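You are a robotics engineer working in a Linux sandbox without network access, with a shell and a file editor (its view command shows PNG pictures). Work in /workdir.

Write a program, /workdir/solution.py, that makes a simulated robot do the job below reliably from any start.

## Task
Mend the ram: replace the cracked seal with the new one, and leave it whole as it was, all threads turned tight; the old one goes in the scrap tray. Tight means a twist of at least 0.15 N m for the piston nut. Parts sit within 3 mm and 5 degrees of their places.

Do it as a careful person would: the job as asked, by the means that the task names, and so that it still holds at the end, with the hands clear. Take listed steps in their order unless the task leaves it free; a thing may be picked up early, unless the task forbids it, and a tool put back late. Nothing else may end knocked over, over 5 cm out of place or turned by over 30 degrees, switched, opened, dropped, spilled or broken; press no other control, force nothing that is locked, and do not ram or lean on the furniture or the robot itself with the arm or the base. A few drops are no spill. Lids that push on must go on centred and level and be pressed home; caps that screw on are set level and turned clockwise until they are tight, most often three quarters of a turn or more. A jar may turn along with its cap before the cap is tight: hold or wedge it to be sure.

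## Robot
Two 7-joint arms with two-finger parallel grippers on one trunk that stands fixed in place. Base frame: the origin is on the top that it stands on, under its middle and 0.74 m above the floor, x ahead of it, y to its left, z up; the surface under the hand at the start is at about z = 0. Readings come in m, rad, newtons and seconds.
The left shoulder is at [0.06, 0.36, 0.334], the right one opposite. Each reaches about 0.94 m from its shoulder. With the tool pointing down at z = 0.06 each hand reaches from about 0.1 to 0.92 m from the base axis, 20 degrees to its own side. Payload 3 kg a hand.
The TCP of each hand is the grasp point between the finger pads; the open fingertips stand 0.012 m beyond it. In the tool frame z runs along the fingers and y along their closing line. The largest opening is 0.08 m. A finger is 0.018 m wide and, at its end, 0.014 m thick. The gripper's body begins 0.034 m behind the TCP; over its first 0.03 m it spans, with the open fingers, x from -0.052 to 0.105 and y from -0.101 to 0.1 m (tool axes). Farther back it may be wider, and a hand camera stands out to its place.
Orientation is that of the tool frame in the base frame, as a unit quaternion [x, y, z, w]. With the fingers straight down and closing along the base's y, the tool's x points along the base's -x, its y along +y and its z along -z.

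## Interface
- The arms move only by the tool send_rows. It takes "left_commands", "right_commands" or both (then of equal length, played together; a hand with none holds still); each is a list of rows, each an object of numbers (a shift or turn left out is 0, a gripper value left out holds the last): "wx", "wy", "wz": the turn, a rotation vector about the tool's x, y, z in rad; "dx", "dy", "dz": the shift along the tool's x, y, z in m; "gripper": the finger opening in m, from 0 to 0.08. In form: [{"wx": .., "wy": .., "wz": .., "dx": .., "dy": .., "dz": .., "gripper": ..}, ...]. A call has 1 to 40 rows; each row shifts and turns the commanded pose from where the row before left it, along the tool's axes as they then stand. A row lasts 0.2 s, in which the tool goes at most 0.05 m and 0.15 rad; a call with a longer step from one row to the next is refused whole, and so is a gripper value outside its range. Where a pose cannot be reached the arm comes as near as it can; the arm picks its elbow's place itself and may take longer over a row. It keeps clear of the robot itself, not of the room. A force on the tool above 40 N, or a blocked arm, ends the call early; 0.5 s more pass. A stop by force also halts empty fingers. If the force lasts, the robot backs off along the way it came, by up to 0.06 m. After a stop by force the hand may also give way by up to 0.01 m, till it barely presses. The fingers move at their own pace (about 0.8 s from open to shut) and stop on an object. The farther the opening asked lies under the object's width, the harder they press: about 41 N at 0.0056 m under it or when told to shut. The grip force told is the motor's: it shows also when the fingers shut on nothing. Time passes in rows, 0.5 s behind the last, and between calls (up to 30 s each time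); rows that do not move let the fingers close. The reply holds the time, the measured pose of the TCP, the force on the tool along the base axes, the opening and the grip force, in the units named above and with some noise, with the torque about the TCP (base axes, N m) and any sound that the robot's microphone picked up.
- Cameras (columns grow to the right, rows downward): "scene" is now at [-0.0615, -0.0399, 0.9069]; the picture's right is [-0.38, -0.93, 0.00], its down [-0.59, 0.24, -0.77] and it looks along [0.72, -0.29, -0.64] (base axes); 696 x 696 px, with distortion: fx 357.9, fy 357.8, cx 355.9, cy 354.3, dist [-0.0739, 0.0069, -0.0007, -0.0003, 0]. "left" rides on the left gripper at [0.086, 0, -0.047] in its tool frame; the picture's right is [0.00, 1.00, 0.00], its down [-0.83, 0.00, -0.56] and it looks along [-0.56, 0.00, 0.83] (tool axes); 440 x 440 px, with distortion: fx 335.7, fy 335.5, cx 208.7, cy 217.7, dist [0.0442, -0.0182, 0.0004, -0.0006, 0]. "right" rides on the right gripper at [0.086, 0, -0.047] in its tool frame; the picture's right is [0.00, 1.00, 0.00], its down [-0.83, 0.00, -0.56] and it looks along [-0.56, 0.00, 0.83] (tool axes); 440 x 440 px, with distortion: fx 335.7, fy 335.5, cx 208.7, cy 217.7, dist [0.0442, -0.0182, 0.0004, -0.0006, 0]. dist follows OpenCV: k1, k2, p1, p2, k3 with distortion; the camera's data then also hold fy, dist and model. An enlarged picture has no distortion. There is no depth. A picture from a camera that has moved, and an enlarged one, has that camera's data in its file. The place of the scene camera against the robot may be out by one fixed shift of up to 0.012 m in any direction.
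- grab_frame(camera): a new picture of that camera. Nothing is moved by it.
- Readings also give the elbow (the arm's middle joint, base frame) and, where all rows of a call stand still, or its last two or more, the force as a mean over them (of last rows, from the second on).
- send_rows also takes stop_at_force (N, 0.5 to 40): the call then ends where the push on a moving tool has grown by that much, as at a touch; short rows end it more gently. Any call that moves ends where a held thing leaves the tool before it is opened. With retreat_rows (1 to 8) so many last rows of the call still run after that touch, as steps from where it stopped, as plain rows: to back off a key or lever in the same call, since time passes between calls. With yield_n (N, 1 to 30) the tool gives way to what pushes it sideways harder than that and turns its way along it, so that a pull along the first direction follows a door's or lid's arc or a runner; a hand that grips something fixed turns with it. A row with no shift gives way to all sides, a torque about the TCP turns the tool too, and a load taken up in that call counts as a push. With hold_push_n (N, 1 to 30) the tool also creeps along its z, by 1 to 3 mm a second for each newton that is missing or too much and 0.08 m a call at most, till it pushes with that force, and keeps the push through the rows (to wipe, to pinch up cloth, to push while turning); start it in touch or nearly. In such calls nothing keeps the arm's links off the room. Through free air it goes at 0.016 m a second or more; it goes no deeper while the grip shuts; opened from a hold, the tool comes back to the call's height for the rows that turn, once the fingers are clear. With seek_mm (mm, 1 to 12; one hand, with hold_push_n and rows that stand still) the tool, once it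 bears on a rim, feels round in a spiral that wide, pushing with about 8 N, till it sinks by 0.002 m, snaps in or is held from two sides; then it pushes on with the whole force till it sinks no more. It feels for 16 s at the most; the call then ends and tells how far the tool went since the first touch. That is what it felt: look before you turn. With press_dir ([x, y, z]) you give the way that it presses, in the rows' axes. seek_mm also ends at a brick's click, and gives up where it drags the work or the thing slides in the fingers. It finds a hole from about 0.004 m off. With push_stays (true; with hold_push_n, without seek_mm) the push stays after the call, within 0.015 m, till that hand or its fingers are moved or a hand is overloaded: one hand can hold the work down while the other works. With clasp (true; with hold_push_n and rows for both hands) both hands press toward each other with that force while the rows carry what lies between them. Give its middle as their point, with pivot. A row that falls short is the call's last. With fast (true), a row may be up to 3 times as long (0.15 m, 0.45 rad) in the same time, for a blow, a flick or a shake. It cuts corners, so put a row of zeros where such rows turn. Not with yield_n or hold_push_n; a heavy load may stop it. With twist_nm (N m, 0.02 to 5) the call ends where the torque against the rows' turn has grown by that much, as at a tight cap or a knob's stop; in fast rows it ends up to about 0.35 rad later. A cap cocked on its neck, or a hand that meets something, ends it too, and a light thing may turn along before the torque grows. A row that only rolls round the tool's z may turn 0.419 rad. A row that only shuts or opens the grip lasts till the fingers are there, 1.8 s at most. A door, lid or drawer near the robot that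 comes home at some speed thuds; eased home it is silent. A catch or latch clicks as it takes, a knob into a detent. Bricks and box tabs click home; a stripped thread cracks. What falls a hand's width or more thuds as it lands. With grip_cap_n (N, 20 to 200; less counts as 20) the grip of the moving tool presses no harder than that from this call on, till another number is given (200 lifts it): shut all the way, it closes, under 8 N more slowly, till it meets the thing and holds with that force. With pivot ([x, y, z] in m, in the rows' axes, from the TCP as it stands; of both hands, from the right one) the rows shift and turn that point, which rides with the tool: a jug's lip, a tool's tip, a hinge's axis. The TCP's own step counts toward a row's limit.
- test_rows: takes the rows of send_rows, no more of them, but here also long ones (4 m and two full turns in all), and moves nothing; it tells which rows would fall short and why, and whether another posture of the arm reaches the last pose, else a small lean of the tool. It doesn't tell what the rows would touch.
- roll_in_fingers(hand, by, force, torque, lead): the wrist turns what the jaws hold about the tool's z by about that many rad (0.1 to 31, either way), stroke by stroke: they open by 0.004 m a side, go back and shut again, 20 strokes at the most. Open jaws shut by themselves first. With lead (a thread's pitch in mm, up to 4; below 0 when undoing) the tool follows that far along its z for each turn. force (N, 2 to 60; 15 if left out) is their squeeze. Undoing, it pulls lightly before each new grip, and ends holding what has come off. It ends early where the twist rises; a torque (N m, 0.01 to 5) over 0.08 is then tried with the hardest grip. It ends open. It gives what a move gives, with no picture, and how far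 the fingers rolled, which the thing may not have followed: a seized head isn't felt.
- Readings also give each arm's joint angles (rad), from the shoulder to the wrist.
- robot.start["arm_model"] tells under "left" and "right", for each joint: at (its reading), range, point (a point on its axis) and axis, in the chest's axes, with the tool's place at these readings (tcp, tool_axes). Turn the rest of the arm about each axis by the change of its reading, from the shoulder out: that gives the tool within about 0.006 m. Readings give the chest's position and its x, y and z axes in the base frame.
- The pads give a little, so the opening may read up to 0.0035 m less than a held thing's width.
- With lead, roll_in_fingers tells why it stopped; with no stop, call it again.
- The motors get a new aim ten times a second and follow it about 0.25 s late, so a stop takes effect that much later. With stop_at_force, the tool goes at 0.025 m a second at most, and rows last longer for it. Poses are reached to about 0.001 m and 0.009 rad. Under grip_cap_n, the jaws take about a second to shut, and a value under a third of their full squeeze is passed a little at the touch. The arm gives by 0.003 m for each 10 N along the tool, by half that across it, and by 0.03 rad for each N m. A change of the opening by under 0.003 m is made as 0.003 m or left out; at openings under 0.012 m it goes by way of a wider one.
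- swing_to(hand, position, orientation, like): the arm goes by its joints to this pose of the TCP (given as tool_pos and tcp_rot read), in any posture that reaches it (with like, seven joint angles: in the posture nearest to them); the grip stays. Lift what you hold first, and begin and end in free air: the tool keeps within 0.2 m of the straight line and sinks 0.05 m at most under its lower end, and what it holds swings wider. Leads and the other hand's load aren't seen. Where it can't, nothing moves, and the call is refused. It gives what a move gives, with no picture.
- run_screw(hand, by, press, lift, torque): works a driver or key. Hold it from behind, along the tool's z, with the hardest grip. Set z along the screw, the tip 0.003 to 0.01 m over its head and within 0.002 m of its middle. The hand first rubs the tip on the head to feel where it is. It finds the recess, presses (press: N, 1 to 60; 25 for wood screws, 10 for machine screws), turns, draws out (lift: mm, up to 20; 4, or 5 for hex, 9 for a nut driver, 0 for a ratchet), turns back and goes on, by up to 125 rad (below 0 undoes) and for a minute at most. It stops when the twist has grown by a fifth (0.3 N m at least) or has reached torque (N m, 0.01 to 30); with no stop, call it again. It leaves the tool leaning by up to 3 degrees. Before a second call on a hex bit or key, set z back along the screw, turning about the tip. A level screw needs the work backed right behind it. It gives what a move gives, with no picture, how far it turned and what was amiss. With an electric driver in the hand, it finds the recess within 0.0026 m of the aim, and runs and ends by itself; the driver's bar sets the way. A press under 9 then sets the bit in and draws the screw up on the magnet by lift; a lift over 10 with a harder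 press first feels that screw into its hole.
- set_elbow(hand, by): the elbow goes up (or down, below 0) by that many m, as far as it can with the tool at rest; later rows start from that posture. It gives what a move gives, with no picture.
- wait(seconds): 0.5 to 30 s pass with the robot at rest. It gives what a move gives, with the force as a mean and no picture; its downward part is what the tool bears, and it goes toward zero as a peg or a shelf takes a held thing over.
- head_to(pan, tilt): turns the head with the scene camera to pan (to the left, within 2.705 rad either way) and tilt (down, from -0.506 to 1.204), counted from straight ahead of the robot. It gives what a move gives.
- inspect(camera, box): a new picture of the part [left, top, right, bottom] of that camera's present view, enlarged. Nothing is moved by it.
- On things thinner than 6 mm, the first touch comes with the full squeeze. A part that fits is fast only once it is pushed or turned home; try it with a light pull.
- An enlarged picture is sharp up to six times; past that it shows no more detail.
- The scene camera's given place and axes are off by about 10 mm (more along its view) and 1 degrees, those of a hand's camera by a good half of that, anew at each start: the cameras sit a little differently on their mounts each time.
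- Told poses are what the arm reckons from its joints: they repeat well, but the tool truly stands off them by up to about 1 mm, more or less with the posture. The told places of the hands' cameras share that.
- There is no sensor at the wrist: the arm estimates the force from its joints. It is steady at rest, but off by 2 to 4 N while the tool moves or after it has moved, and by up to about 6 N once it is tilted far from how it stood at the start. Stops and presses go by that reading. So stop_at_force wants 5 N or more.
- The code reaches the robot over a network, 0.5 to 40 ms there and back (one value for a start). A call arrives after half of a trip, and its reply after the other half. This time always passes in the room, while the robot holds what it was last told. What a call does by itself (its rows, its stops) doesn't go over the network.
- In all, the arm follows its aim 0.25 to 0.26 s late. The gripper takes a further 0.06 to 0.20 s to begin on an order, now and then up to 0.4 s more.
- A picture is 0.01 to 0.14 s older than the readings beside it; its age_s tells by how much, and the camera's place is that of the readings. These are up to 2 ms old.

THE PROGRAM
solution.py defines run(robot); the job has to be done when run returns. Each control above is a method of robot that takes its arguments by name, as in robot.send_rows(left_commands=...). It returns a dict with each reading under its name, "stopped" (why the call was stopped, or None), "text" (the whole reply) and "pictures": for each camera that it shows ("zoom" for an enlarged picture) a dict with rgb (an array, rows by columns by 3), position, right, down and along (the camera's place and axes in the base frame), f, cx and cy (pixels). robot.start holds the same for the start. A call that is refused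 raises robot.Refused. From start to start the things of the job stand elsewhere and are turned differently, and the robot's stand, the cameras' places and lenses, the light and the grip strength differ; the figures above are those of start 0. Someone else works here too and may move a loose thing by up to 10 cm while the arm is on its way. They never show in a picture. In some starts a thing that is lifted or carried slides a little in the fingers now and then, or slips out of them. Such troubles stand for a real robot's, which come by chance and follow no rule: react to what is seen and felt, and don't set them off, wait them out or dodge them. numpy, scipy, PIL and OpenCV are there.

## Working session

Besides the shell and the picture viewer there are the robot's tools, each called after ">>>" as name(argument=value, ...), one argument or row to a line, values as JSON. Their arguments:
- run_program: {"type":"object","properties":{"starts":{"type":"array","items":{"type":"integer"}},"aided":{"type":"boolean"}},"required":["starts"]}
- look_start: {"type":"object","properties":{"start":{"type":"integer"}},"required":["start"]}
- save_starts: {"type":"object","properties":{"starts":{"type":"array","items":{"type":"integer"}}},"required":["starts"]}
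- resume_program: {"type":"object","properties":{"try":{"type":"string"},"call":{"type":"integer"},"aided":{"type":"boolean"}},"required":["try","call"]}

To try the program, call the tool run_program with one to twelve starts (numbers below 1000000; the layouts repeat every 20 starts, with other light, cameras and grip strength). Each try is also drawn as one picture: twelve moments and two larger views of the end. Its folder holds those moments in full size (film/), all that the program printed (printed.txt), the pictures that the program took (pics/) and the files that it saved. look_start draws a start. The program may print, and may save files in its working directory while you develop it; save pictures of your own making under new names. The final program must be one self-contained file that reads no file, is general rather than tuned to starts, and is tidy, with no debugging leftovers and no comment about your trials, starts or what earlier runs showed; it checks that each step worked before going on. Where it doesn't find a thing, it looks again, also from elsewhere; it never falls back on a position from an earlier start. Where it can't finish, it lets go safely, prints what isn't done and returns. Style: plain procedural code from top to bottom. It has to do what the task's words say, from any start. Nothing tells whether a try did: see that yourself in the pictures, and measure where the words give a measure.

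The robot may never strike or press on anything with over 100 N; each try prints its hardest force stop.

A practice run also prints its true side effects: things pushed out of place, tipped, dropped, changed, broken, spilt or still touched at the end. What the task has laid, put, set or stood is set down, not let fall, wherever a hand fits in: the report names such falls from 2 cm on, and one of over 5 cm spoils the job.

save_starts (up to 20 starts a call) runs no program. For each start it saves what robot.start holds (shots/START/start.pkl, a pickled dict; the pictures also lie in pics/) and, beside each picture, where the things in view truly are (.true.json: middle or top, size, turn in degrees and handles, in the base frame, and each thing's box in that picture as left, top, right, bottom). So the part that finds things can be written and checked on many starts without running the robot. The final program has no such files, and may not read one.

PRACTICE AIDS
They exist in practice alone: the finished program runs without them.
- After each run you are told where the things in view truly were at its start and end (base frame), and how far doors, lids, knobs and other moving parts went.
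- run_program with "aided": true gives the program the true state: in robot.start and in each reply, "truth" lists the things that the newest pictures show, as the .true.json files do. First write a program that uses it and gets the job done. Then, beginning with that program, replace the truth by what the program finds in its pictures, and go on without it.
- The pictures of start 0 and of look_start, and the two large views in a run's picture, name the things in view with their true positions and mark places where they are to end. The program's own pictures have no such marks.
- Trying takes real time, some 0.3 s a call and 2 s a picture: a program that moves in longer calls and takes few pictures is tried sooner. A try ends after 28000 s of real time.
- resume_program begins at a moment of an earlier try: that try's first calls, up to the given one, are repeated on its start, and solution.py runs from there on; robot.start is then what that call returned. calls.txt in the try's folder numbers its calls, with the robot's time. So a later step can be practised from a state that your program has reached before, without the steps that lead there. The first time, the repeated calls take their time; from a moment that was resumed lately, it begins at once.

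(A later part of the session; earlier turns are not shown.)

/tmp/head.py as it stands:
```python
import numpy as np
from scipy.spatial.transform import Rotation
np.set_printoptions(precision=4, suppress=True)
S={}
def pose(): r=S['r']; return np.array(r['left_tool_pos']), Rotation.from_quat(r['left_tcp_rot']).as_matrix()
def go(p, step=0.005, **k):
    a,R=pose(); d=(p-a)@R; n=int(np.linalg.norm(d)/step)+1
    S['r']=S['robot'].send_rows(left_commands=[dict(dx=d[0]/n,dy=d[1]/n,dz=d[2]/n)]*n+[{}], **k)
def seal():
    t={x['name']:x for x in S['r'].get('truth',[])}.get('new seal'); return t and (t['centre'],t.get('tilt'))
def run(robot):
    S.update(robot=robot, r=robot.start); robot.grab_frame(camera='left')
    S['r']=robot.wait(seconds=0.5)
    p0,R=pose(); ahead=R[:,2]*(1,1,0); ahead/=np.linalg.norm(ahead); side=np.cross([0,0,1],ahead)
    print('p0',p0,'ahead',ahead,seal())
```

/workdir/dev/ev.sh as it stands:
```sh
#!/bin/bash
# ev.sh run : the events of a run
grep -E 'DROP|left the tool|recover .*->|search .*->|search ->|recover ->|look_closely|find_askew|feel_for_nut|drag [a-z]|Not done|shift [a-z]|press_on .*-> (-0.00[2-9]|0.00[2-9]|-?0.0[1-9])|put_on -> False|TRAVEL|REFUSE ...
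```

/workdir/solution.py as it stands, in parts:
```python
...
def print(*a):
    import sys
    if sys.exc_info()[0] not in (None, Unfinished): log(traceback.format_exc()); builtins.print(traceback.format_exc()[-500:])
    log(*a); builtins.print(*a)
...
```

>>> run_program(
  starts=[120504,440004,15321,467887,330004,500002,500003,500006,500009,500013,500015,500018],
  aided=true,
)

```text
start 120504: the program ran to its end; ended at 748 s after 367 calls; force stops 0; side effects: none; picture: runs/045_start120504/film.png
truly, at the start (base frame, m): piston body middle [0.276, -0.219, 0.083], turned -45.0 degrees; guide ring middle [0.276, -0.219, 0.072], turned -45.0 degrees; new seal middle [0.054, -0.139, 0.016], turned -122.0 degrees; backing ring middle [0.276, -0.219, 0.095], turned -45.0 degrees; guide ring middle [0.276, -0.219, 0.102], turned -45.0 degrees; piston plate middle [0.276, -0.219, 0.112], turned -45.0 degrees; buffer ring middle [0.276, -0.219, 0.121], turned -45.0 degrees; cushion sleeve middle [0.276, -0.219, 0.135], turned -45.0 degrees; thick washer middle [0.276, -0.219, 0.148], turned -45.0 degrees; piston nut middle [0.276, -0.219, 0.157], turned -45.0 degrees; cracked seal middle [0.276, -0.219, 0.087], turned -45.0 degrees; ram scrap top [0.392, -0.535, 0.004], turned -48.0 degrees; leaflet middle [0.428, -0.026, 0.133], turned -58.0 degrees; scrap tray middle [0.392, -0.535, 0.016], turned -48.0 degrees
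truly, at the end (base frame, m): piston body middle [0.276, -0.219, 0.083], turned -45.0 degrees; guide ring middle [0.276, -0.219, 0.072], turned -44.0 degrees; backing ring middle [0.276, -0.219, 0.079], turned -44.0 degrees; new seal middle [0.276, -0.219, 0.087], turned -168.0 degrees; backing ring middle [0.126, 0.224, 0.003], turned -104.0 degrees; guide ring middle [0.451, -0.428, 0.004], turned -101.0 degrees; piston plate middle [0.427, -0.3, 0.005], turned 16.0 degrees; buffer ring middle [0.276, -0.05, 0.005], turned -179.0 degrees; cushion sleeve middle [0.325, -0.376, 0.01], turned -75.0 degrees; thick washer middle [0.126, 0.025, 0.003], turned 45.0 degrees; piston nut middle [0.376, -0.351, 0.007], turned 0.0 degrees; cracked seal middle [0.391, -0.536, 0.009], turned 94.0 degrees; ram scrap top [0.392, -0.535, 0.004], turned -48.0 degrees
Not done: enough. Not on the rod: thick washer, cushion sleeve, buffer ring, piston plate, guide ring, backing ring, piston nut. The cracked seal is in the scrap tray.

start 440004: the program ran to its end; ended at 764 s after 376 calls; force stops 0; side effects: none; picture: runs/045_start440004/film.png
truly, at the start (base frame, m): new seal middle [0.054, -0.139, 0.016], turned -122.0 degrees; guide ring middle [0.276, -0.219, 0.102], turned -45.0 degrees; piston plate middle [0.276, -0.219, 0.112], turned -45.0 degrees; buffer ring middle [0.276, -0.219, 0.121], turned -45.0 degrees; thick washer middle [0.276, -0.219, 0.148], turned -45.0 degrees; piston nut middle [0.276, -0.219, 0.157], turned -45.0 degrees; cracked seal middle [0.276, -0.219, 0.087], turned -45.0 degrees; ram scrap top [0.392, -0.535, 0.004], turned -48.0 degrees; leaflet middle [0.428, -0.026, 0.133], turned -58.0 degrees; scrap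 tray middle [0.392, -0.535, 0.016], turned -48.0 degrees
truly, at the end (base frame, m): piston body middle [0.276, -0.219, 0.083], turned -47.0 degrees; backing ring middle [0.275, -0.219, 0.08], turned -46.0 degrees; new seal middle [0.276, -0.219, 0.088], turned -120.0 degrees; backing ring middle [0.125, 0.225, 0.003], turned -105.0 degrees; guide ring middle [0.45, -0.427, 0.004], turned 45.0 degrees; piston plate middle [0.125, 0.05, 0.005], turned -75.0 degrees; buffer ring middle [0.327, -0.374, 0.005], turned -29.0 degrees; cushion sleeve middle [0.151, 0.0, 0.01], turned 135.0 degrees; thick washer middle [0.275, -0.05, 0.003], turned 179.0 degrees; piston nut middle [0.376, -0.35, 0.007], turned 0.0 degrees; cracked seal middle [0.391, -0.536, 0.009], turned 77.0 degrees; ram scrap top [0.392, -0.535, 0.004], turned -48.0 degrees
Not done: enough. Not on the rod: thick washer, cushion sleeve, buffer ring, piston plate, guide ring, backing ring, piston nut. The cracked seal is in the scrap tray.

start 15321: the program ran to its end; ended at 862 s after 417 calls; force stops 0; side effects: none; picture: runs/045_start15321/film.png
truly, at the start (base frame, m): new seal middle [0.349, -0.018, 0.013], turned 162.0 degrees; guide ring middle [0.29, -0.2, 0.102], turned -90.0 degrees; piston plate middle [0.29, -0.2, 0.112], turned -90.0 degrees; buffer ring middle [0.29, -0.2, 0.121], turned -90.0 degrees; thick washer middle [0.29, -0.2, 0.148], turned -90.0 degrees; piston nut middle [0.29, -0.2, 0.157], turned -90.0 degrees; cracked seal middle [0.29, -0.2, 0.087], turned -90.0 degrees; ram scrap top [0.345, -0.538, 0.004], turned -103.0 degrees; leaflet middle [0.605, -0.112, 0.133], turned -81.0 degrees; scrap tray middle [0.345, -0.538, 0.016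], turned -103.0 degrees
truly, at the end (base frame, m): piston body middle [0.29, -0.2, 0.083], turned -92.0 degrees; guide ring middle [0.291, -0.199, 0.072], turned -91.0 degrees; backing ring middle [0.29, -0.2, 0.08], turned -91.0 degrees; new seal middle [0.29, -0.2, 0.089], turned 19.0 degrees; backing ring middle [0.324, 0.074, 0.003], turned -18.0 degrees; guide ring middle [0.226, 0.05, 0.004], turned -180.0 degrees; piston plate middle [0.425, -0.401, 0.005], turned -30.0 degrees; buffer ring middle [0.349, -0.35, 0.005], turned -60.0 degrees; cushion sleeve middle [0.3, -0.374, 0.01], turned -90.0 degrees; thick washer middle [0.4, -0.325, 0.003], turned 0.0 degrees; piston nut middle [0.4, -0.1, 0.007], turned -90.0 degrees; cracked seal middle [0.357, -0.542, 0.009], turned 152.0 degrees; ram scrap top [0.345, -0.538, 0.004], turned -103.0 degrees
Not done: enough. Not on the rod: thick washer, cushion sleeve, buffer ring, piston plate, guide ring, backing ring, piston nut. The cracked seal is in the scrap tray.

start 467887: the program ran to its end; ended at 702 s after 357 calls; force stops 0; side effects: none; picture: runs/045_start467887/film.png
truly, at the start (base frame, m): new seal middle [0.172, -0.012, 0.016], turned -97.0 degrees; guide ring middle [0.19, -0.15, 0.102], turned -90.0 degrees; piston plate middle [0.19, -0.15, 0.112], turned -90.0 degrees; buffer ring middle [0.19, -0.15, 0.121], turned -90.0 degrees; thick washer middle [0.19, -0.15, 0.148], turned -90.0 degrees; piston nut middle [0.19, -0.15, 0.157], turned -90.0 degrees; cracked seal middle [0.19, -0.15, 0.087], turned -90.0 degrees; ram scrap top [0.276, -0.37, 0.004], turned -123.0 degrees; leaflet middle [0.546, -0.188, 0.133], turned -99.0 degrees; ram tube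 middle [0.56, -0.59, 0.049], turned 0.0 degrees; scrap tray middle [0.276, -0.37, 0.016], turned -123.0 degrees
truly, at the end (base frame, m): piston body middle [0.19, -0.15, 0.083], turned -90.0 degrees; guide ring middle [0.19, -0.149, 0.072], turned -88.0 degrees; backing ring middle [0.19, -0.149, 0.079], turned -88.0 degrees; new seal middle [0.19, -0.15, 0.087], turned -137.0 degrees; backing ring middle [0.25, 0.149, 0.003], turned -105.0 degrees; guide ring middle [0.15, 0.15, 0.004], turned -125.0 degrees; piston plate middle [0.4, 0.101, 0.005], turned -33.0 degrees; buffer ring middle [0.35, 0.05, 0.005], turned -60.0 degrees; cushion sleeve middle [0.3, -0.25, 0.01], turned -60.0 degrees; thick washer middle [0.298, 0.1, 0.003], turned -46.0 degrees; piston nut middle [0.35, -0.15, 0.007], turned -120.0 degrees; cracked seal middle [0.276, -0.373, 0.009], turned 130.0 degrees; ram scrap top [0.276, -0.37, 0.004], turned -123.0 degrees
Not done: enough. Not on the rod: thick washer, cushion sleeve, buffer ring, piston plate, guide ring, backing ring, piston nut. The cracked seal is in the scrap tray.

start 330004: the program ran to its end; ended at 778 s after 390 calls; force stops 0; side effects: none; picture: runs/045_start330004/film.png
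truly, at the start (base frame, m): guide ring middle [0.276, -0.219, 0.072], turned -45.0 degrees; new seal middle [0.054, -0.139, 0.016], turned -122.0 degrees; backing ring middle [0.276, -0.219, 0.095], turned -45.0 degrees; guide ring middle [0.276, -0.219, 0.102], turned -45.0 degrees; piston plate middle [0.276, -0.219, 0.112], turned -45.0 degrees; buffer ring middle [0.276, -0.219, 0.121], turned -45.0 degrees; cushion sleeve middle [0.276, -0.219, 0.135], turned -45.0 degrees; thick washer middle [0.276, -0.219, 0.148], turned -45.0 degrees; piston nut middle [0.276, -0.219, 0.157], turned -45.0 degrees; cracked seal middle [0.276, -0.219, 0.087], turned -45.0 degrees; ram scrap top [0.392, -0.535, 0.004], turned -48.0 degrees; leaflet middle [0.428, -0.026, 0.133], turned -58.0 degrees; scrap tray middle [0.392, -0.535, 0.016], turned -48.0 degrees
truly, at the end (base frame, m): piston body middle [0.276, -0.219, 0.083], turned -44.0 degrees; backing ring middle [0.275, -0.219, 0.079], turned -44.0 degrees; new seal middle [0.275, -0.22, 0.087], turned -140.0 degrees; backing ring middle [0.351, 0.253, 0.003], turned 55.0 degrees; guide ring middle [0.251, 0.251, 0.004], turned 16.0 degrees; piston plate middle [0.124, 0.225, 0.005], turned -164.0 degrees; buffer ring middle [0.125, 0.025, 0.005], turned 15.0 degrees; cushion sleeve middle [0.326, -0.375, 0.01], turned -28.0 degrees; thick washer middle [0.451, -0.423, 0.003], turned 60.0 degrees; piston nut middle [0.375, -0.349, 0.007], turned 0.0 degrees; cracked seal middle [0.391, -0.535, 0.009], turned -176.0 degrees; ram scrap top [0.392, -0.535, 0.004], turned -48.0 degrees
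Not done: enough. Not on the rod: thick washer, cushion sleeve, buffer ring, piston plate, guide ring, backing ring, piston nut. The cracked seal is in the scrap tray.

start 500002: the program ran to its end; ended at 694 s after 322 calls; force stops 0; side effects: none; picture: runs/045_start500002/film.png
truly, at the start (base frame, m): new seal middle [0.294, 0.126, 0.005], turned 64.0 degrees; guide ring middle [0.29, 0.0, 0.102], turned -90.0 degrees; piston plate middle [0.29, 0.0, 0.112], turned -90.0 degrees; buffer ring middle [0.29, 0.0, 0.121], turned -90.0 degrees; thick washer middle [0.29, 0.0, 0.148], turned -90.0 degrees; piston nut middle [0.29, 0.0, 0.157], turned -90.0 degrees; cracked seal middle [0.29, 0.0, 0.087], turned -90.0 degrees; ram scrap top [0.282, -0.245, 0.004], turned -78.0 degrees; leaflet middle [0.615, 0.119, 0.133], turned -88.0 degrees; ram tube middle [0.66, -0.44, 0.049], turned 0.0 degrees
truly, at the end (base frame, m): piston body middle [0.29, 0.0, 0.083], turned -93.0 degrees; guide ring middle [0.29, 0.0, 0.072], turned -93.0 degrees; backing ring middle [0.29, 0.0, 0.079], turned -94.0 degrees; new seal middle [0.29, 0.0, 0.087], turned 31.0 degrees; backing ring middle [0.126, 0.101, 0.003], turned -90.0 degrees; guide ring middle [0.127, -0.125, 0.004], turned -90.0 degrees; piston plate middle [0.175, 0.176, 0.005], turned -30.0 degrees; buffer ring middle [0.426, -0.125, 0.005], turned -165.0 degrees; cushion sleeve middle [0.124, -0.047, 0.01], turned -45.0 degrees; thick washer middle [0.451, -0.049, 0.003], turned -89.0 degrees; piston nut middle [0.376, -0.149, 0.007], turned -90.0 degrees; cracked seal middle [0.281, -0.245, 0.009], turned 177.0 degrees; ram scrap top [0.282, -0.245, 0.004], turned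 -78.0 degrees; piston middle [0.21, -1.04, 0.036], turned -90.0 degrees; piston middle [0.21, -1.08, 0.036], turned -90.0 degrees; piston middle [0.25, -1.06, 0.036], turned -90.0 degrees
Not done: enough. Not on the rod: thick washer, cushion sleeve, buffer ring, piston plate, guide ring, backing ring, piston nut. The cracked seal is in the scrap tray.

start 500003: the program ran to its end; ended at 774 s after 395 calls; force stops 0; side effects: none; picture: runs/045_start500003/film.png
truly, at the start (base frame, m): piston body middle [0.29, -0.2, 0.083], turned -90.0 degrees; guide ring middle [0.29, -0.2, 0.072], turned -90.0 degrees; new seal middle [0.259, 0.074, 0.013], turned 70.0 degrees; backing ring middle [0.29, -0.2, 0.095], turned -90.0 degrees; guide ring middle [0.29, -0.2, 0.102], turned -90.0 degrees; piston plate middle [0.29, -0.2, 0.112], turned -90.0 degrees; buffer ring middle [0.29, -0.2, 0.121], turned -90.0 degrees; cushion sleeve middle [0.29, -0.2, 0.135], turned -90.0 degrees; thick washer middle [0.29, -0.2, 0.148], turned -90.0 degrees; piston nut middle [0.29, -0.2, 0.157], turned -90.0 degrees; cracked seal middle [0.29, -0.2, 0.087], turned -90.0 degrees; ram scrap top [0.274, -0.544, 0.004], turned -85.0 degrees; leaflet middle [0.546, -0.072, 0.133], turned -83.0 degrees; scrap tray middle [0.274, -0.544, 0.016], turned -85.0 degrees; ram tube middle [0.66, -0.64, 0.049], turned 0.0 degrees
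truly, at the end (base frame, m): piston body middle [0.29, -0.2, 0.083], turned -90.0 degrees; guide ring middle [0.29, -0.199, 0.072], turned -90.0 degrees; backing ring middle [0.289, -0.2, 0.079], turned -91.0 degrees; new seal middle [0.29, -0.2, 0.087], turned 67.0 degrees; backing ring middle [0.35, 0.101, 0.003], turned 136.0 degrees; guide ring middle [0.374, -0.401, 0.004], turned -61.0 degrees; piston plate middle [0.224, -0.075, 0.005], turned -92.0 degrees; buffer ring middle [0.125, -0.05, 0.005], turned -148.0 degrees; cushion sleeve middle [0.124, -0.199, 0.01], turned -15.0 degrees; thick washer middle [0.3, -0.4, 0.003], turned 150.0 degrees; piston nut middle [0.175, -0.1, 0.007], turned -151.0 degrees; cracked seal middle [0.285, -0.543, 0.009], turned -85.0 degrees; ram scrap top [0.274, -0.544, 0.004], turned -85.0 degrees
Not done: enough. Not on the rod: thick washer, cushion sleeve, buffer ring, piston plate, guide ring, backing ring, piston nut. The cracked seal is in the scrap tray.

start 500006: the program ran to its end; ended at 718 s after 328 calls; force stops 0; side effects: none; picture: runs/045_start500006/film.png
truly, at the start (base frame, m): piston body middle [0.55, -0.06, 0.083], turned 0.0 degrees; guide ring middle [0.55, -0.06, 0.072], turned 0.0 degrees; backing ring middle [0.55, -0.06, 0.079], turned 0.0 degrees; new seal middle [0.609, -0.008, 0.015], turned -148.0 degrees; backing ring middle [0.55, -0.06, 0.095], turned 0.0 degrees; guide ring middle [0.55, -0.06, 0.102], turned 0.0 degrees; piston plate middle [0.55, -0.06, 0.112], turned 0.0 degrees; buffer ring middle [0.55, -0.06, 0.121], turned 0.0 degrees; cushion sleeve middle [0.55, -0.06, 0.135], turned 0.0 degrees; thick washer middle [0.55, -0.06,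 0.148], turned 0.0 degrees; piston nut middle [0.55, -0.06, 0.157], turned 0.0 degrees; cracked seal middle [0.55, -0.06, 0.087], turned 0.0 degrees; ram scrap top [0.794, -0.205, 0.004], turned -20.0 degrees; leaflet middle [0.562, 0.226, 0.133], turned -18.0 degrees; seal block middle [0.389, -0.22, 0.008], turned -30.0 degrees
truly, at the end (base frame, m): piston body middle [0.55, -0.06, 0.083], turned -1.0 degrees; guide ring middle [0.55, -0.06, 0.072], turned 0.0 degrees; backing ring middle [0.55, -0.06, 0.079], turned 0.0 degrees; new seal middle [0.549, -0.06, 0.087], turned -146.0 degrees; backing ring middle [0.351, -0.125, 0.006], turned -29.0 degrees; guide ring middle [0.351, 0.075, 0.004], turned 16.0 degrees; piston plate middle [0.651, -0.251, 0.005], turned 30.0 degrees; buffer ring middle [0.352, -0.026, 0.005], turned 15.0 degrees; cushion sleeve middle [0.426, 0.024, 0.01], turned 45.0 degrees; thick washer middle [0.337, -0.111, 0.003], turned 10.0 degrees; piston nut middle [0.5, 0.076, 0.007], turned -31.0 degrees; cracked seal middle [0.792, -0.206, 0.009], turned -81.0 degrees; ram scrap top [0.794, -0.205, 0.004], turned -20.0 degrees
Not done: enough. Not on the rod: thick washer, cushion sleeve, buffer ring, piston plate, guide ring, backing ring, piston nut. The cracked seal is in the scrap tray.

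start 500009: the program ran to its end; ended at 751 s after 368 calls; force stops 0; side effects: none; picture: runs/045_start500009/film.png
truly, at the start (base frame, m): new seal middle [0.374, -0.245, 0.005], turned 160.0 degrees; guide ring middle [0.29, -0.2, 0.102], turned -90.0 degrees; piston plate middle [0.29, -0.2, 0.112], turned -90.0 degrees; buffer ring middle [0.29, -0.2, 0.121], turned -90.0 degrees; cushion sleeve middle [0.29, -0.2, 0.135], turned -90.0 degrees; thick washer middle [0.29, -0.2, 0.148], turned -90.0 degrees; piston nut middle [0.29, -0.2, 0.157], turned -90.0 degrees; cracked seal middle [0.29, -0.2, 0.087], turned -90.0 degrees; ram scrap top [0.336, -0.391, 0.004], turned -55.0 degrees; leaflet middle [0.554, -0.237, 0.133], turned -91.0 degrees
truly, at the end (base frame, m): piston body middle [0.29, -0.2, 0.083], turned -91.0 degrees; backing ring middle [0.289, -0.199, 0.079], turned -90.0 degrees; new seal middle [0.29, -0.2, 0.087], turned -178.0 degrees; backing ring middle [0.277, 0.1, 0.003], turned -120.0 degrees; guide ring middle [0.4, 0.126, 0.004], turned -60.0 degrees; piston plate middle [0.177, 0.1, 0.005], turned -135.0 degrees; buffer ring middle [0.475, 0.052, 0.005], turned -60.0 degrees; cushion sleeve middle [0.4, 0.052, 0.01], turned -59.0 degrees; thick washer middle [0.326, 0.051, 0.003], turned -75.0 degrees; piston nut middle [0.375, -0.049, 0.007], turned 0.0 degrees; cracked seal middle [0.343, -0.385, 0.009], turned -161.0 degrees; ram scrap top [0.336, -0.391, 0.004], turned -55.0 degrees
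Not done: enough. Not on the rod: thick washer, cushion sleeve, buffer ring, piston plate, guide ring, backing ring, piston nut. The cracked seal is in the scrap tray.

start 500013: the program ran to its end; ended at 1014 s after 488 calls; force stops 0; side effects: none; picture: runs/045_start500013/film.png
truly, at the start (base frame, m): piston body middle [0.55, -0.06, 0.083], turned 0.0 degrees; guide ring middle [0.55, -0.06, 0.072], turned 0.0 degrees; backing ring middle [0.55, -0.06, 0.079], turned 0.0 degrees; new seal middle [0.467, -0.046, 0.014], turned -32.0 degrees; backing ring middle [0.55, -0.06, 0.095], turned 0.0 degrees; guide ring middle [0.55, -0.06, 0.102], turned 0.0 degrees; piston plate middle [0.55, -0.06, 0.112], turned 0.0 degrees; buffer ring middle [0.55, -0.06, 0.121], turned 0.0 degrees; cushion sleeve middle [0.55, -0.06, 0.135], turned 0.0 degrees; thick washer middle [0.55, -0.06, 0.148], turned 0.0 degrees; piston nut middle [0.55, -0.06, 0.157], turned 0.0 degrees; cracked seal middle [0.55, -0.06, 0.087], turned 0.0 degrees; ram scrap top [0.765, -0.039, 0.004], turned 39.0 degrees; leaflet middle [0.393, 0.273, 0.133], turned 0.0 degrees
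truly, at the end (base frame, m): piston body middle [0.55, -0.06, 0.083], turned -2.0 degrees; guide ring middle [0.55, -0.06, 0.072], turned -2.0 degrees; backing ring middle [0.55, -0.06, 0.079], turned -3.0 degrees; new seal middle [0.551, -0.059, 0.087], turned -93.0 degrees; backing ring middle [0.649, 0.126, 0.003], turned -28.0 degrees; guide ring middle [0.673, -0.225, 0.004], turned 180.0 degrees; piston plate middle [0.451, 0.049, 0.005], turned 15.0 degrees; buffer ring middle [0.376, -0.152, 0.005], turned 15.0 degrees; cushion sleeve middle [0.4, -0.025, 0.01], turned -45.0 degrees; thick washer middle [0.4, -0.077, 0.003], turned 45.0 degrees; piston nut middle [0.45, -0.174, 0.007], turned 0.0 degrees; cracked seal middle [0.766, -0.04, 0.009], turned -21.0 degrees; ram scrap top [0.765, -0.039, 0.004], turned 39.0 degrees
Not done: enough. Not on the rod: thick washer, cushion sleeve, buffer ring, piston plate, guide ring, backing ring, piston nut. The cracked seal is in the scrap tray.

start 500015: the program ran to its end; ended at 771 s after 356 calls; force stops 0; side effects: none; picture: runs/045_start500015/film.png
truly, at the start (base frame, m): piston body middle [0.55, -0.06, 0.083], turned 0.0 degrees; guide ring middle [0.55, -0.06, 0.072], turned 0.0 degrees; backing ring middle [0.55, -0.06, 0.079], turned 0.0 degrees; new seal middle [0.447, -0.028, 0.005], turned 3.0 degrees; backing ring middle [0.55, -0.06, 0.095], turned 0.0 degrees; guide ring middle [0.55, -0.06, 0.102], turned 0.0 degrees; piston plate middle [0.55, -0.06, 0.112], turned 0.0 degrees; buffer ring middle [0.55, -0.06, 0.121], turned 0.0 degrees; cushion sleeve middle [0.55, -0.06, 0.135], turned 0.0 degrees; thick washer middle [0.55, -0.06, 0.148], turned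 0.0 degrees; piston nut middle [0.55, -0.06, 0.157], turned 0.0 degrees; cracked seal middle [0.55, -0.06, 0.087], turned 0.0 degrees; ram scrap top [0.823, -0.002, 0.004], turned -29.0 degrees; seal block middle [0.413, -0.148, 0.008], turned -14.0 degrees; leaflet middle [0.475, 0.172, 0.133], turned 10.0 degrees
truly, at the end (base frame, m): piston body middle [0.55, -0.06, 0.083], turned 0.0 degrees; guide ring middle [0.55, -0.061, 0.072], turned 0.0 degrees; backing ring middle [0.55, -0.061, 0.079], turned 1.0 degrees; new seal middle [0.551, -0.061, 0.087], turned -9.0 degrees; backing ring middle [0.277, -0.125, 0.003], turned -33.0 degrees; guide ring middle [0.326, -0.2, 0.004], turned -58.0 degrees; piston plate middle [0.4, -0.249, 0.005], turned -14.0 degrees; buffer ring middle [0.328, -0.073, 0.005], turned -47.0 degrees; cushion sleeve middle [0.377, -0.049, 0.01], turned 0.0 degrees; thick washer middle [0.35, 0.0, 0.003], turned 45.0 degrees; piston nut middle [0.65, -0.175, 0.007], turned 0.0 degrees; cracked seal middle [0.823, 0.0, 0.009], turned -130.0 degrees; ram scrap top [0.823, -0.002, 0.004], turned -29.0 degrees
Not done: enough. Not on the rod: thick washer, cushion sleeve, buffer ring, piston plate, guide ring, backing ring, piston nut. The cracked seal is in the scrap tray.

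start 500018: the program ran to its end; ended at 793 s after 381 calls; force stops 0; side effects: none; picture: runs/045_start500018/film.png
truly, at the start (base frame, m): new seal middle [0.397, 0.284, 0.012], turned 90.0 degrees; guide ring middle [0.29, 0.1, 0.102], turned -90.0 degrees; piston plate middle [0.29, 0.1, 0.112], turned -90.0 degrees; buffer ring middle [0.29, 0.1, 0.121], turned -90.0 degrees; thick washer middle [0.29, 0.1, 0.148], turned -90.0 degrees; piston nut middle [0.29, 0.1, 0.157], turned -90.0 degrees; cracked seal middle [0.29, 0.1, 0.087], turned -90.0 degrees; ram scrap top [0.173, -0.146, 0.004], turned -70.0 degrees; leaflet middle [0.606, 0.061, 0.133], turned -89.0 degrees; seal block middle [0.351, 0.25, 0.008], turned -60.0 degrees
truly, at the end (base frame, m): piston body middle [0.29, 0.1, 0.083], turned -90.0 degrees; guide ring middle [0.29, 0.1, 0.072], turned -90.0 degrees; new seal middle [0.29, 0.101, 0.087], turned 51.0 degrees; backing ring middle [0.249, 0.375, 0.003], turned -137.0 degrees; guide ring middle [0.375, 0.348, 0.004], turned -74.0 degrees; piston plate middle [0.425, -0.101, 0.005], turned -149.0 degrees; buffer ring middle [0.124, 0.2, 0.005], turned 154.0 degrees; cushion sleeve middle [0.225, 0.275, 0.01], turned 120.0 degrees; thick washer middle [0.424, -0.026, 0.003], turned -90.0 degrees; piston nut middle [0.2, 0.225, 0.007], turned -60.0 degrees; cracked seal middle [0.172, -0.145, 0.009], turned -109.0 degrees; ram scrap top [0.173, -0.146, 0.004], turned -70.0 degrees; piston middle [0.21, -0.94, 0.036], turned -90.0 degrees; piston middle [0.21, -0.98, 0.036], turned -90.0 degrees; piston middle [0.25, -0.96, 0.036], turned -90.0 degrees; piston middle [0.21, -1.02, 0.036], turned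 -90.0 degrees
Not done: enough. Not on the rod: thick washer, cushion sleeve, buffer ring, piston plate, guide ring, backing ring, piston nut. The cracked seal is in the scrap tray.
```

```bash
cd /workdir && for r in runs/045_*; do echo "== $r"; grep -E 'injected' $r/log.txt | tail -1 | cut -c1-60;  grep -E "W #.*seek_mm" $r/log.txt | sed -e "s/'seek_mm.*'}//; s/T \[[^]]*\]//; s/body TRUE.*|/|/; s/; the commanded.*//; s/  */ /g; s/array//g" | cut -c1-330; grep -E 'push_on|press_on' $r/log.txt | sed 's/  */ /g' | cut -c1-150; done
```

```text
== runs/045_start120504
[ 708.2]       injected [-0.0014  0.001   0.    ]
[ 721.5] W #349 3 {'hold_push_n': 12, 'seek_mm': 3} p [ 0.2788 -0.2189 0.0987] held (([ 0.2748, -0.2183, 0.0883]), ([ 0.2, -0.1])) F [-2.6, 0.6, 1.4] op 0.0494 39.8 seal TRUE [0.276, -0.219, 0.087] y-167.0 t0 | stopped in row 3 (left hand): it sank and bears again, or is held from two sides; the comm
[ 724.3] push_on left new seal 0.0870 -> True TRUE [0.276, -0.219, 0.087] y-168.0 t0 p[ 0.2789 -0.2193 0.0986] op0.0494 F[-2.4, 0.6, 1.4] 34s
[ 736.7] press_on left new seal -> -0.0006 TRUE [0.276, -0.219, 0.087] y-168.0 t0 p[ 0.2788 -0.2193 0.2056] op0.0413 F[-2.2, 1.7, -0.9] 17s
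== runs/045_start15321
[ 822.6]       injected [-0.0003 -0.0018  0.    ]
[ 710.6] W #330 3 {'hold_push_n': 12, 'seek_mm': 3} p [ 0.2894 -0.2004 0.121 ] held (([ 0.2887, -0.2032, 0.1109]), ([0.7, 0.8])) F [-0.1, 0.0, -0.2] op 0.0502 40.2 seal TRUE [0.289, -0.203, 0.109] y34.0 t8 | stopped in row 3 (left hand): it sank and bears again, or is held from two sides; the comm
[ 717.4] W #331 3 {'hold_push_n': 20, 'seek_mm': 3} p [ 0.2895 -0.2009 0.1209] held (([ 0.2888, -0.2037, 0.1108]), ([0.9, 0.6])) F [-0.1, -0.1, 0.8] op 0.0502 39.7 seal TRUE [0.289, -0.203, 0.109] y34.0 t8 | stopped in row 3 (left hand): it sank and bears again, or is held from two sides; the comm
[ 722.6] W #332 3 {'hold_push_n': 28, 'seek_mm': 3} p [ 0.2884 -0.2005 0.1209] held (([ 0.2877, -0.2033, 0.1108]), ([0.5, 1.1])) F [0.9, -1.7, -0.1] op 0.0502 39.7 seal TRUE [0.288, -0.203, 0.109] y33.0 t9 | stopped in row 3 (left hand): it sank and bears again, or is held from two sides; the comm
[ 831.5] W #403 3 {'hold_push_n': 12, 'seek_mm': 3} p [ 0.2896 -0.1974 0.1206] held (([ 0.2892, -0.2013, 0.1102]), ([-0.1, 0.8])) F [0.4, -1.6, -0.1] op 0.0495 39.9 seal TRUE [0.289, -0.2, 0.109] y18.0 t0 | stopped in row 3 (left hand): it sank and bears again, or is held from two sides; the comm
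[ 842.7] W #404 3 {'hold_push_n': 20, 'seek_mm': 3} p [ 0.2902 -0.1983 0.1027] held (([ 0.2901, -0.2019, 0.0922]), ([-1.3, -0.8])) F [0.0, -0.6, 1.0] op 0.0495 39.6 seal TRUE [0.29, -0.2, 0.091] y18.0 t7 | stopped in row 3 (left hand): it sank and bears again, or is held from two sides; the comm
[ 723.5] push_on left new seal 0.0870 -> False TRUE [0.288, -0.203, 0.109] y33.0 t9 p[ 0.2883 -0.2005 0.1208] op0.065 F[0.2, -1.9, -0.3] 66s
[ 845.9] push_on left new seal 0.0870 -> True TRUE [0.29, -0.2, 0.089] y19.0 t5 p[ 0.29 -0.1985 0.1002] op0.0495 F[-0.2, -1.0, 0.5] 51s
[ 854.5] press_on left new seal -> 0.0014 TRUE [0.29, -0.2, 0.089] y19.0 t4 p[ 0.2894 -0.1995 0.2051] op0.0413 F[0.8, -1.8, -1.1] 10s
== runs/045_start330004
[ 727.0]       injected [0.0016 0.0004 0.    ]
[ 751.7] W #370 3 {'hold_push_n': 12, 'seek_mm': 3} p [ 0.2766 -0.2202 0.1155] held (([ 0.274 , -0.2184, 0.104 ]), ([-0.9, -0.2])) F [3.1, -2.3, 5.9] op 0.0502 27.9 seal TRUE [0.275, -0.219, 0.104] y-141.0 t0 | None
[ 756.2] push_on left new seal 0.0870 -> True TRUE [0.275, -0.22, 0.087] y-140.0 t0 p[ 0.2771 -0.2207 0.0964] op0.0501 F[3.9, -3.8, 6.4] 54s
[ 766.4] press_on left new seal -> -0.0003 TRUE [0.275, -0.22, 0.087] y-140.0 t0 p[ 0.2775 -0.2205 0.205 ] op0.0411 F[-0.4, -3.2, -1.2] 15s
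== runs/045_start440004
[ 694.0]       injected [-0.0012 -0.0002  0.    ]
[ 704.4] W #344 3 {'hold_push_n': 12, 'seek_mm': 3} p [ 0.2788 -0.2181 0.1212] held (([ 0.2738, -0.2196, 0.1101]), ([-0.3, 1.2])) F [0.6, 1.1, 1.2] op 0.0498 28.9 seal TRUE [0.274, -0.218, 0.109] y-117.0 t4 | stopped in row 3 (left hand): it sank and bears again, or is held from two sides; the comm
[ 710.3] W #345 3 {'hold_push_n': 20, 'seek_mm': 3} p [ 0.2785 -0.2193 0.1198] held (([ 0.2736, -0.2207, 0.1087]), ([-0.4, 0.7])) F [2.9, 1.7, -1.0] op 0.05 29.3 seal TRUE [0.274, -0.219, 0.108] y-117.0 t7 | stopped in row 3 (left hand): it sank and bears again, or is held from two sides; the comm
[ 715.8] W #346 3 {'hold_push_n': 28, 'seek_mm': 3} p [ 0.2788 -0.2188 0.1193] held (([ 0.2739, -0.2203, 0.1082]), ([-0.8, 1.1])) F [3.0, 1.6, 0.2] op 0.05 29.4 seal TRUE [0.275, -0.219, 0.108] y-117.0 t8 | stopped in row 3 (left hand): it sank and bears again, or is held from two sides; the comm
[ 716.7] push_on left new seal 0.0870 -> False TRUE [0.275, -0.219, 0.108] y-117.0 t8 p[ 0.2787 -0.2188 0.1193] op0.0659 F[2.1, 1.3, -0.4] 48s
[ 754.1] press_on left new seal -> 0.0014 TRUE [0.276, -0.219, 0.088] y-120.0 t4 p[ 0.2722 -0.2189 0.2049] op0.042 F[1.5, -0.6, -0.4] 18s
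== runs/045_start467887
[ 667.6]       injected [0.0014 0.0006 0.    ]
[ 679.5] W #343 3 {'hold_push_n': 12, 'seek_mm': 3} p [ 0.1929 -0.1505 0.1153] held (([ 0.1901, -0.1515, 0.1042]), ([ 0.9, -0.1])) F [-0.4, -1.5, 2.0] op 0.0499 34.3 seal TRUE [0.19, -0.15, 0.103] y-137.0 t0 | stopped in row 3 (left hand): it sank and bears again, or is held from two sides; the comm
[ 683.9] push_on left new seal 0.0870 -> True TRUE [0.19, -0.15, 0.087] y-137.0 t0 p[ 0.1931 -0.1502 0.099 ] op0.0499 F[0.7, -1.9, 1.9] 30s
[ 693.8] press_on left new seal -> -0.0007 TRUE [0.19, -0.15, 0.087] y-137.0 t0 p[ 0.1933 -0.15 0.2055] op0.041 F[-0.7, -0.9, -0.1] 18s
== runs/045_start500002
[ 662.6]       injected [ 0.0008 -0.0012  0.    ]
[ 675.8] W #310 3 {'hold_push_n': 12, 'seek_mm': 3} p [0.2915 0.0004 0.0985] held (([ 0.2887, -0.0009, 0.0882]), ([0.5, 0.4])) F [-1.2, -0.7, 0.8] op 0.0498 36.3 seal TRUE [0.29, 0.0, 0.087] y33.0 t0 | stopped in row 3 (left hand): it sank and bears again, or is held from two sides; the comm
[ 678.7] push_on left new seal 0.0870 -> True TRUE [0.29, 0.0, 0.087] y31.0 t0 p[0.2923 0.0003 0.0949] op0.0502 F[1.2, -1.6, -0.1] 38s
[ 688.0] press_on left new seal -> -0.0003 TRUE [0.29, 0.0, 0.087] y31.0 t0 p[0.2917 0.0009 0.2061] op0.0409 F[-1.6, -0.5, 0.0] 18s
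== runs/045_start500003
[ 738.3]       injected [0.0002 0.0007 0.    ]
[ 754.5] W #384 3 {'hold_push_n': 12, 'seek_mm': 3} p [ 0.2905 -0.1976 0.1159] held (([ 0.2908, -0.2009, 0.105 ]), ([ 0.2, -0.1])) F [0.2, 2.5, -2.1] op 0.0497 41.0 seal TRUE [0.29, -0.2, 0.104] y67.0 t0 | stopped in row 3 (left hand): it sank and bears again, or is held from two sides; the comm
[ 507.0] press_on left piston plate -> 0.0005 TRUE [0.29, -0.2, 0.112] y-92.0 t0 p[ 0.2924 -0.1997 0.2056] op0.0388 F[2.0, 2.5, -4.9] 23s
[ 759.0] push_on left new seal 0.0870 -> True TRUE [0.29, -0.2, 0.087] y67.0 t0 p[ 0.2905 -0.1977 0.0984] op0.0497 F[2.1, 2.1, -3.0] 41s
[ 766.9] press_on left new seal -> 0.0005 TRUE [0.29, -0.2, 0.087] y67.0 t0 p[ 0.2905 -0.1981 0.2055] op0.0416 F[0.7, 3.1, -5.0] 11s
== runs/045_start500006
[ 671.0]       injected [0.0001 0.0004 0.    ]
[ 694.2] W #311 3 {'hold_push_n': 12, 'seek_mm': 3} p [ 0.5505 -0.0621 0.1163] held (([ 0.5489, -0.0599, 0.1041]), ([-0.4, 0. ])) F [14.4, 9.4, 4.3] op 0.0496 40.6 seal TRUE [0.549, -0.06, 0.104] y-146.0 t0 | None
[ 698.6] push_on right new seal 0.0870 -> True TRUE [0.549, -0.061, 0.087] y-146.0 t0 p[ 0.5505 -0.0621 0.0985] op0.0496 F[13.4, 10.3, 7.2] 58s
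[ 712.8] press_on right new seal -> -0.0004 TRUE [0.549, -0.06, 0.087] y-146.0 t0 p[ 0.5507 -0.0619 0.2051] op0.0414 F[1.0, 2.1, 1.4] 21s
== runs/045_start500009
[ 710.5]       injected [ 0.0003 -0.0007  0.    ]
[ 729.9] W #355 3 {'hold_push_n': 12, 'seek_mm': 3} p [ 0.2917 -0.1989 0.1132] held (([ 0.2886, -0.2006, 0.1019]), ([0.5, 0.5])) F [-1.2, 0.1, 2.6] op 0.0499 36.4 seal TRUE [0.289, -0.2, 0.102] y-178.0 t0 | stopped in row 3 (left hand): it sank and bears again, or is held from two sides; the comm
[ 733.9] push_on left new seal 0.0870 -> True TRUE [0.29, -0.2, 0.087] y-178.0 t0 p[ 0.2917 -0.1992 0.0985] op0.0499 F[2.3, -0.9, 1.9] 52s
[ 742.6] press_on left new seal -> 0.0001 TRUE [0.29, -0.2, 0.087] y-178.0 t0 p[ 0.2914 -0.1995 0.2059] op0.0409 F[-1.0, 0.0, 1.6] 16s
== runs/045_start500013
[ 977.4]       injected [ 0.0004 -0.0016  0.    ]
[ 712.8] W #328 3 {'hold_push_n': 12, 'seek_mm': 3} p [ 0.5555 -0.062 0.1217] held (([ 0.5531, -0.0601, 0.1107]), ([0.6, 0.4])) F [-0.8, 4.1, -1.0] op 0.0499 37.8 seal TRUE [0.553, -0.061, 0.11] y-73.0 t6 | stopped in row 3 (right hand): it sank and bears again, or is held from two sides; the com
[ 718.4] W #329 3 {'hold_push_n': 20, 'seek_mm': 3} p [ 0.556 -0.0628 0.1212] held (([ 0.5535, -0.0607, 0.1102]), ([ 1.5, -0.5])) F [-1.0, 2.9, 1.1] op 0.0499 37.7 seal TRUE [0.553, -0.062, 0.109] y-73.0 t8 | stopped in row 3 (right hand): it sank and bears again, or is held from two sides; the com
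[ 724.3] W #330 3 {'hold_push_n': 28, 'seek_mm': 3} p [ 0.5562 -0.0633 0.121 ] held (([ 0.5536, -0.0611, 0.1101]), ([ 1.8, -1.2])) F [-1.9, 3.3, -0.4] op 0.0499 38.0 seal TRUE [0.553, -0.062, 0.109] y-74.0 t9 | stopped in row 3 (right hand): it sank and bears again, or is held from two sides; the com
[ 849.0] W #398 3 {'hold_push_n': 12, 'seek_mm': 3} p [ 0.5564 -0.0605 0.1208] held (([ 0.553 , -0.0593, 0.1099]), ([1.5, 1.4])) F [-0.6, 3.7, -1.2] op 0.0497 38.1 seal TRUE [0.553, -0.06, 0.109] y-69.0 t8 | stopped in row 3 (right hand): it sank and bears again, or is held from two sides; the com
[ 854.0] W #399 3 {'hold_push_n': 20, 'seek_mm': 3} p [ 0.5563 -0.0613 0.121 ] held (([ 0.553 , -0.06 , 0.1101]), ([1.4, 1.1])) F [0.3, 3.6, -0.3] op 0.0497 38.1 seal TRUE [0.552, -0.061, 0.109] y-69.0 t8 | stopped in row 3 (right hand): it sank and bears again, or is held from two sides; the com
[ 861.8] W #400 3 {'hold_push_n': 28, 'seek_mm': 3} p [ 0.5568 -0.0615 0.1204] held (([ 0.5534, -0.0602, 0.1096]), ([2. , 0.9])) F [0.1, 3.4, 0.0] op 0.0494 37.4 seal TRUE [0.553, -0.061, 0.109] y-69.0 t10 | stopped in row 3 (right hand): it sank and bears again, or is held from two sides; the com
[ 992.2] W #473 3 {'hold_push_n': 12, 'seek_mm': 3} p [ 0.5537 -0.0599 0.1179] held (([ 0.5507, -0.0585, 0.1063]), ([0.2, 0.5])) F [-1.4, 3.7, 0.0] op 0.0494 37.6 seal TRUE [0.55, -0.059, 0.106] y-93.0 t1 | stopped in row 3 (right hand): it sank and bears again, or is held from two sides; the com
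[ 725.4] push_on right new seal 0.0870 -> False TRUE [0.553, -0.062, 0.109] y-74.0 t9 p[ 0.5562 -0.0633 0.1209] op0.066 F[-1.7, 3.4, -1.0] 51s
[ 862.7] push_on right new seal 0.0870 -> False TRUE [0.553, -0.061, 0.109] y-69.0 t11 p[ 0.5567 -0.0615 0.1203] op0.0655 F[-0.1, 4.0, -0.8] 69s
[ 996.8] push_on right new seal 0.0870 -> True TRUE [0.551, -0.059, 0.087] y-93.0 t1 p[ 0.5538 -0.0598 0.099 ] op0.0494 F[0.3, 2.4, 2.3] 38s
[1007.6] press_on right new seal -> -0.0002 TRUE [0.551, -0.059, 0.087] y-93.0 t0 p[ 0.5539 -0.0597 0.2053] op0.0413 F[-0.6, 4.1, -0.7] 16s
== runs/045_start500015
[ 743.5]       injected [-0.0001 -0.0002  0.    ]
[ 751.9] W #344 3 {'hold_push_n': 12, 'seek_mm': 3} p [ 0.5472 -0.0624 0.1145] held (([ 0.55 , -0.0617, 0.1026]), ([-0.4, -0.1])) F [0.8, -2.6, -0.6] op 0.0498 34.4 seal TRUE [0.55, -0.061, 0.102] y-9.0 t0 | stopped in row 3 (left hand): it sank and bears again, or is held from two sides; the comm
[ 756.1] push_on left new seal 0.0870 -> True TRUE [0.551, -0.061, 0.087] y-9.0 t0 p[ 0.5477 -0.0624 0.0988] op0.0498 F[-0.2, -5.4, 1.5] 30s
[ 765.0] press_on left new seal -> -0.0007 TRUE [0.551, -0.061, 0.087] y-9.0 t0 p[ 0.5479 -0.0613 0.2043] op0.0418 F[0.9, -3.7, -0.6] 17s
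== runs/045_start500018
[ 759.8]       injected [-0.0002  0.      0.    ]
[ 772.3] W #369 3 {'hold_push_n': 12, 'seek_mm': 3} p [0.2922 0.1003 0.1154] held (([0.2905, 0.1015, 0.1039]), ([0.2, 0. ])) F [1.5, 0.3, 0.5] op 0.0501 29.7 seal TRUE [0.29, 0.101, 0.104] y51.0 t0 | stopped in row 3 (right hand): it sank and bears again, or is held from two sides; the com
[ 776.5] push_on right new seal 0.0870 -> True TRUE [0.29, 0.101, 0.087] y50.0 t0 p[0.2929 0.1006 0.0975] op0.0501 F[4.4, -1.8, -0.9] 37s
[ 785.8] press_on right new seal -> -0.0000 TRUE [0.29, 0.101, 0.087] y51.0 t0 p[0.293 0.0996 0.2054] op0.0411 F[0.1, 0.7, -2.4] 20s
```

```bash
cd /workdir && dev/ev.sh 045_start500006; echo; dev/ev.sh 045_start500013; echo;  cat runs/045_*/carry.txt | awk '$2=="glide"{print "glide h",$6,"bow",($8!=0),"plain",$10} $2=="swing"{print "swing top",$8}' | sort | uniq -c
```

```text
[120.8] look_closely new seal [0.609 -0.007 0.014] -> (0.922 ([0.608 -0.007 0.015] tilt25)) TRUE [0.609, -0.008, 0.015] y-148.0 t25
[120.8] shift new seal (right 0.837) @68
[712.8] Not done: enough. Not on the rod: thick washer, cushion sleeve, buffer ring, piston plate, guide ring, backing ring, piston nut. The cracked s

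[118.6] look_closely new seal [0.464 -0.045 0.019] -> (0.908 ([0.467 -0.045 0.014] tilt23)) TRUE [0.467, -0.046, 0.014] y-32.0 t23
[118.6] shift new seal (right 0.837) @68
[728.7] put_on -> False TRUE [0.553, -0.062, 0.109] y-74.0 t9
[738.0] find_askew new seal -> ([0.553 -0.061 0.108] tilt9) TRUE [0.553, -0.062, 0.109] y-74.0 t9
[738.0] recover -> None TRUE [0.553, -0.062, 0.109] y-74.0 t9
[738.0] shift new seal (right 0.837) @343
[865.9] put_on -> False TRUE [0.553, -0.061, 0.109] y-69.0 t11
[878.7] find_askew new seal -> ([0.553 -0.059 0.108] tilt8) TRUE [0.553, -0.061, 0.109] y-69.0 t11
[878.7] recover -> None TRUE [0.553, -0.061, 0.109] y-69.0 t11
[878.7] shift new seal (right 0.837) @413
[1007.6] Not done: enough. Not on the rod: thick washer, cushion sleeve, buffer ring, piston plate, guide ring, backing ring, piston nut. The cracked 

     12 glide h 0.0 bow 0 plain 0.0
      1 glide h 0.0 bow 1 plain 0.13
      9 glide h 0.0 bow 1 plain 0.2
      1 glide h 0.0 bow 1 plain 0.21
      1 glide h 0.0 bow 1 plain None
      2 glide h 0.13 bow 1 plain 0.21
     41 glide h 0.2 bow 0 plain 0.2
     30 glide h 0.2 bow 1 plain 0.21
      1 glide h 0.2 bow 1 plain 0.26
      1 glide h 0.2 bow 1 plain 0.33
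     22 glide h 0.21 bow 0 plain 0.21
      1 glide h 0.21 bow 1 plain 0.26
      1 glide h 0.21 bow 1 plain None
      1 glide h 0.26 bow 1 plain 0.33
      6 glide h 0.33 bow 0 plain 0.33
      1 glide h 0.33 bow 1 plain 0.4
      1 swing top 0.22
      5 swing top 0.23
      2 swing top 0.24
      2 swing top 0.25
      1 swing top 0.28
      1 swing top 0.34
```

```bash
cd /workdir && grep -E "W #4(0[3-9]|1)" runs/045_start15321/log.txt | sed -e "s/T \[[^]]*\]//; s/; the commanded.*//; s/  */ /g; s/array//g" | cut -c1-300; grep -E "guide|backing" runs/045_start15321/printed.txt | head -3
```

```text
[ 831.5] W #403 3 {'hold_push_n': 12, 'seek_mm': 3} p [ 0.2896 -0.1974 0.1206] held (([ 0.2892, -0.2013, 0.1102]), ([-0.1, 0.8])) F [0.4, -1.6, -0.1] op 0.0495 39.9 seal TRUE [0.289, -0.2, 0.109] y18.0 t0 body TRUE [0.29, -0.2, 0.083] y-92.0 t0 | stopped in row 3 (left hand): it sank and bears again
[ 842.7] W #404 3 {'hold_push_n': 20, 'seek_mm': 3} p [ 0.2902 -0.1983 0.1027] held (([ 0.2901, -0.2019, 0.0922]), ([-1.3, -0.8])) F [0.0, -0.6, 1.0] op 0.0495 39.6 seal TRUE [0.29, -0.2, 0.091] y18.0 t7 body TRUE [0.29, -0.2, 0.083] y-92.0 t0 | stopped in row 3 (left hand): it sank and bears again,
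[ 845.0] W #405 9 {'stop_at_force': 40} p [ 0.2902 -0.1984 0.1 ] held (([ 0.2901, -0.2021, 0.0896]), ([-1.2, -0.1])) F [-4.1, 5.5, 26.8] op 0.0495 39.9 seal TRUE [0.29, -0.2, 0.089] y19.0 t4 body TRUE [0.29, -0.2, 0.083] y-92.0 t0 | None
[ 845.9] W #406 2 {} p [ 0.29 -0.1985 0.1002] held (([ 0.2899, -0.2021, 0.0897]), ([-1.3, -0.6])) F [-0.2, -1.0, 0.5] op 0.0495 40.2 seal TRUE [0.29, -0.2, 0.089] y19.0 t5 body TRUE [0.29, -0.2, 0.083] y-92.0 t0 | None
[ 846.9] W #407 1 {} p [ 0.29 -0.1985 0.1 ] held (([ 0.2899, -0.2021, 0.0895]), ([-1.3, -0.6])) F [-0.1, -1.1, -0.2] op 0.0653 0.0 seal TRUE [0.29, -0.2, 0.089] y19.0 t4 body TRUE [0.29, -0.2, 0.083] y-92.0 t0 | None
[ 848.0] W #408 3 {} p [ 0.29 -0.1986 0.1156] held None F [0.1, -1.5, -1.3] op 0.0653 0.2 seal TRUE [0.29, -0.2, 0.089] y19.0 t4 body TRUE [0.29, -0.2, 0.083] y-92.0 t0 | None
[ 849.0] W #409 1 {} p [ 0.29 -0.1987 0.1155] held None F [0.0, -1.5, -1.4] op 0.0413 0.2 seal TRUE [0.29, -0.2, 0.089] y19.0 t4 body TRUE [0.29, -0.2, 0.083] y-92.0 t0 | None
[ 851.5] W #410 10 {'stop_at_force': 40} p [ 0.2915 -0.2005 0.1081] held None F [-0.6, -1.3, 20.8] op 0.0413 0.2 seal TRUE [0.29, -0.2, 0.088] y19.0 t5 body TRUE [0.29, -0.2, 0.083] y-92.0 t0 | None
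[ 852.5] W #411 2 {} p [ 0.2906 -0.1977 0.1087] held None F [0.9, -1.5, 0.8] op 0.0413 0.1 seal TRUE [0.29, -0.2, 0.089] y19.0 t4 body TRUE [0.29, -0.2, 0.083] y-92.0 t0 | None
[ 854.5] W #412 8 {} p [ 0.2894 -0.1995 0.2051] held None F [0.8, -1.8, -1.1] op 0.0413 0.1 seal TRUE [0.29, -0.2, 0.089] y19.0 t4 body TRUE [0.29, -0.2, 0.083] y-92.0 t0 | None
Not done: enough. Not on the rod: thick washer, cushion sleeve, buffer ring, piston plate, guide ring, backing ring, piston nut. The cracked seal is in the scrap tray.
```

```bash
cd /workdir && cat /tmp/head.py > solution.py && cat >> solution.py <<'EOF'
    def show(tag):
        d=(pose()[0]-p0)*1000; F=np.array(S['r']['left_contact_force'])
        t={x['name']:x for x in S['r'].get('truth',[])}
        print(tag,np.round([d@ahead,d@side,pose()[0][2]*1000],1),np.round([F@ahead,F@side,F[2]],1),seal(),str(S['r']['stopped'])[:30])
    base=np.array([0.29,-0.1987,0.1155])
    for a,depth in [(0,0.018),(0,0.022),(0.009,0.018),(-0.009,0.018),(0,0.018)]:
        go(base+a*ahead); go(base+a*ahead)
        go(base+a*ahead-[0,0,depth],0.002,stop_at_force=40); show(f'press {a} {depth}')
        go(pose()[0]+[0,0,depth])
        show('  up')
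EOF
echo
```

```text
(no output)
```

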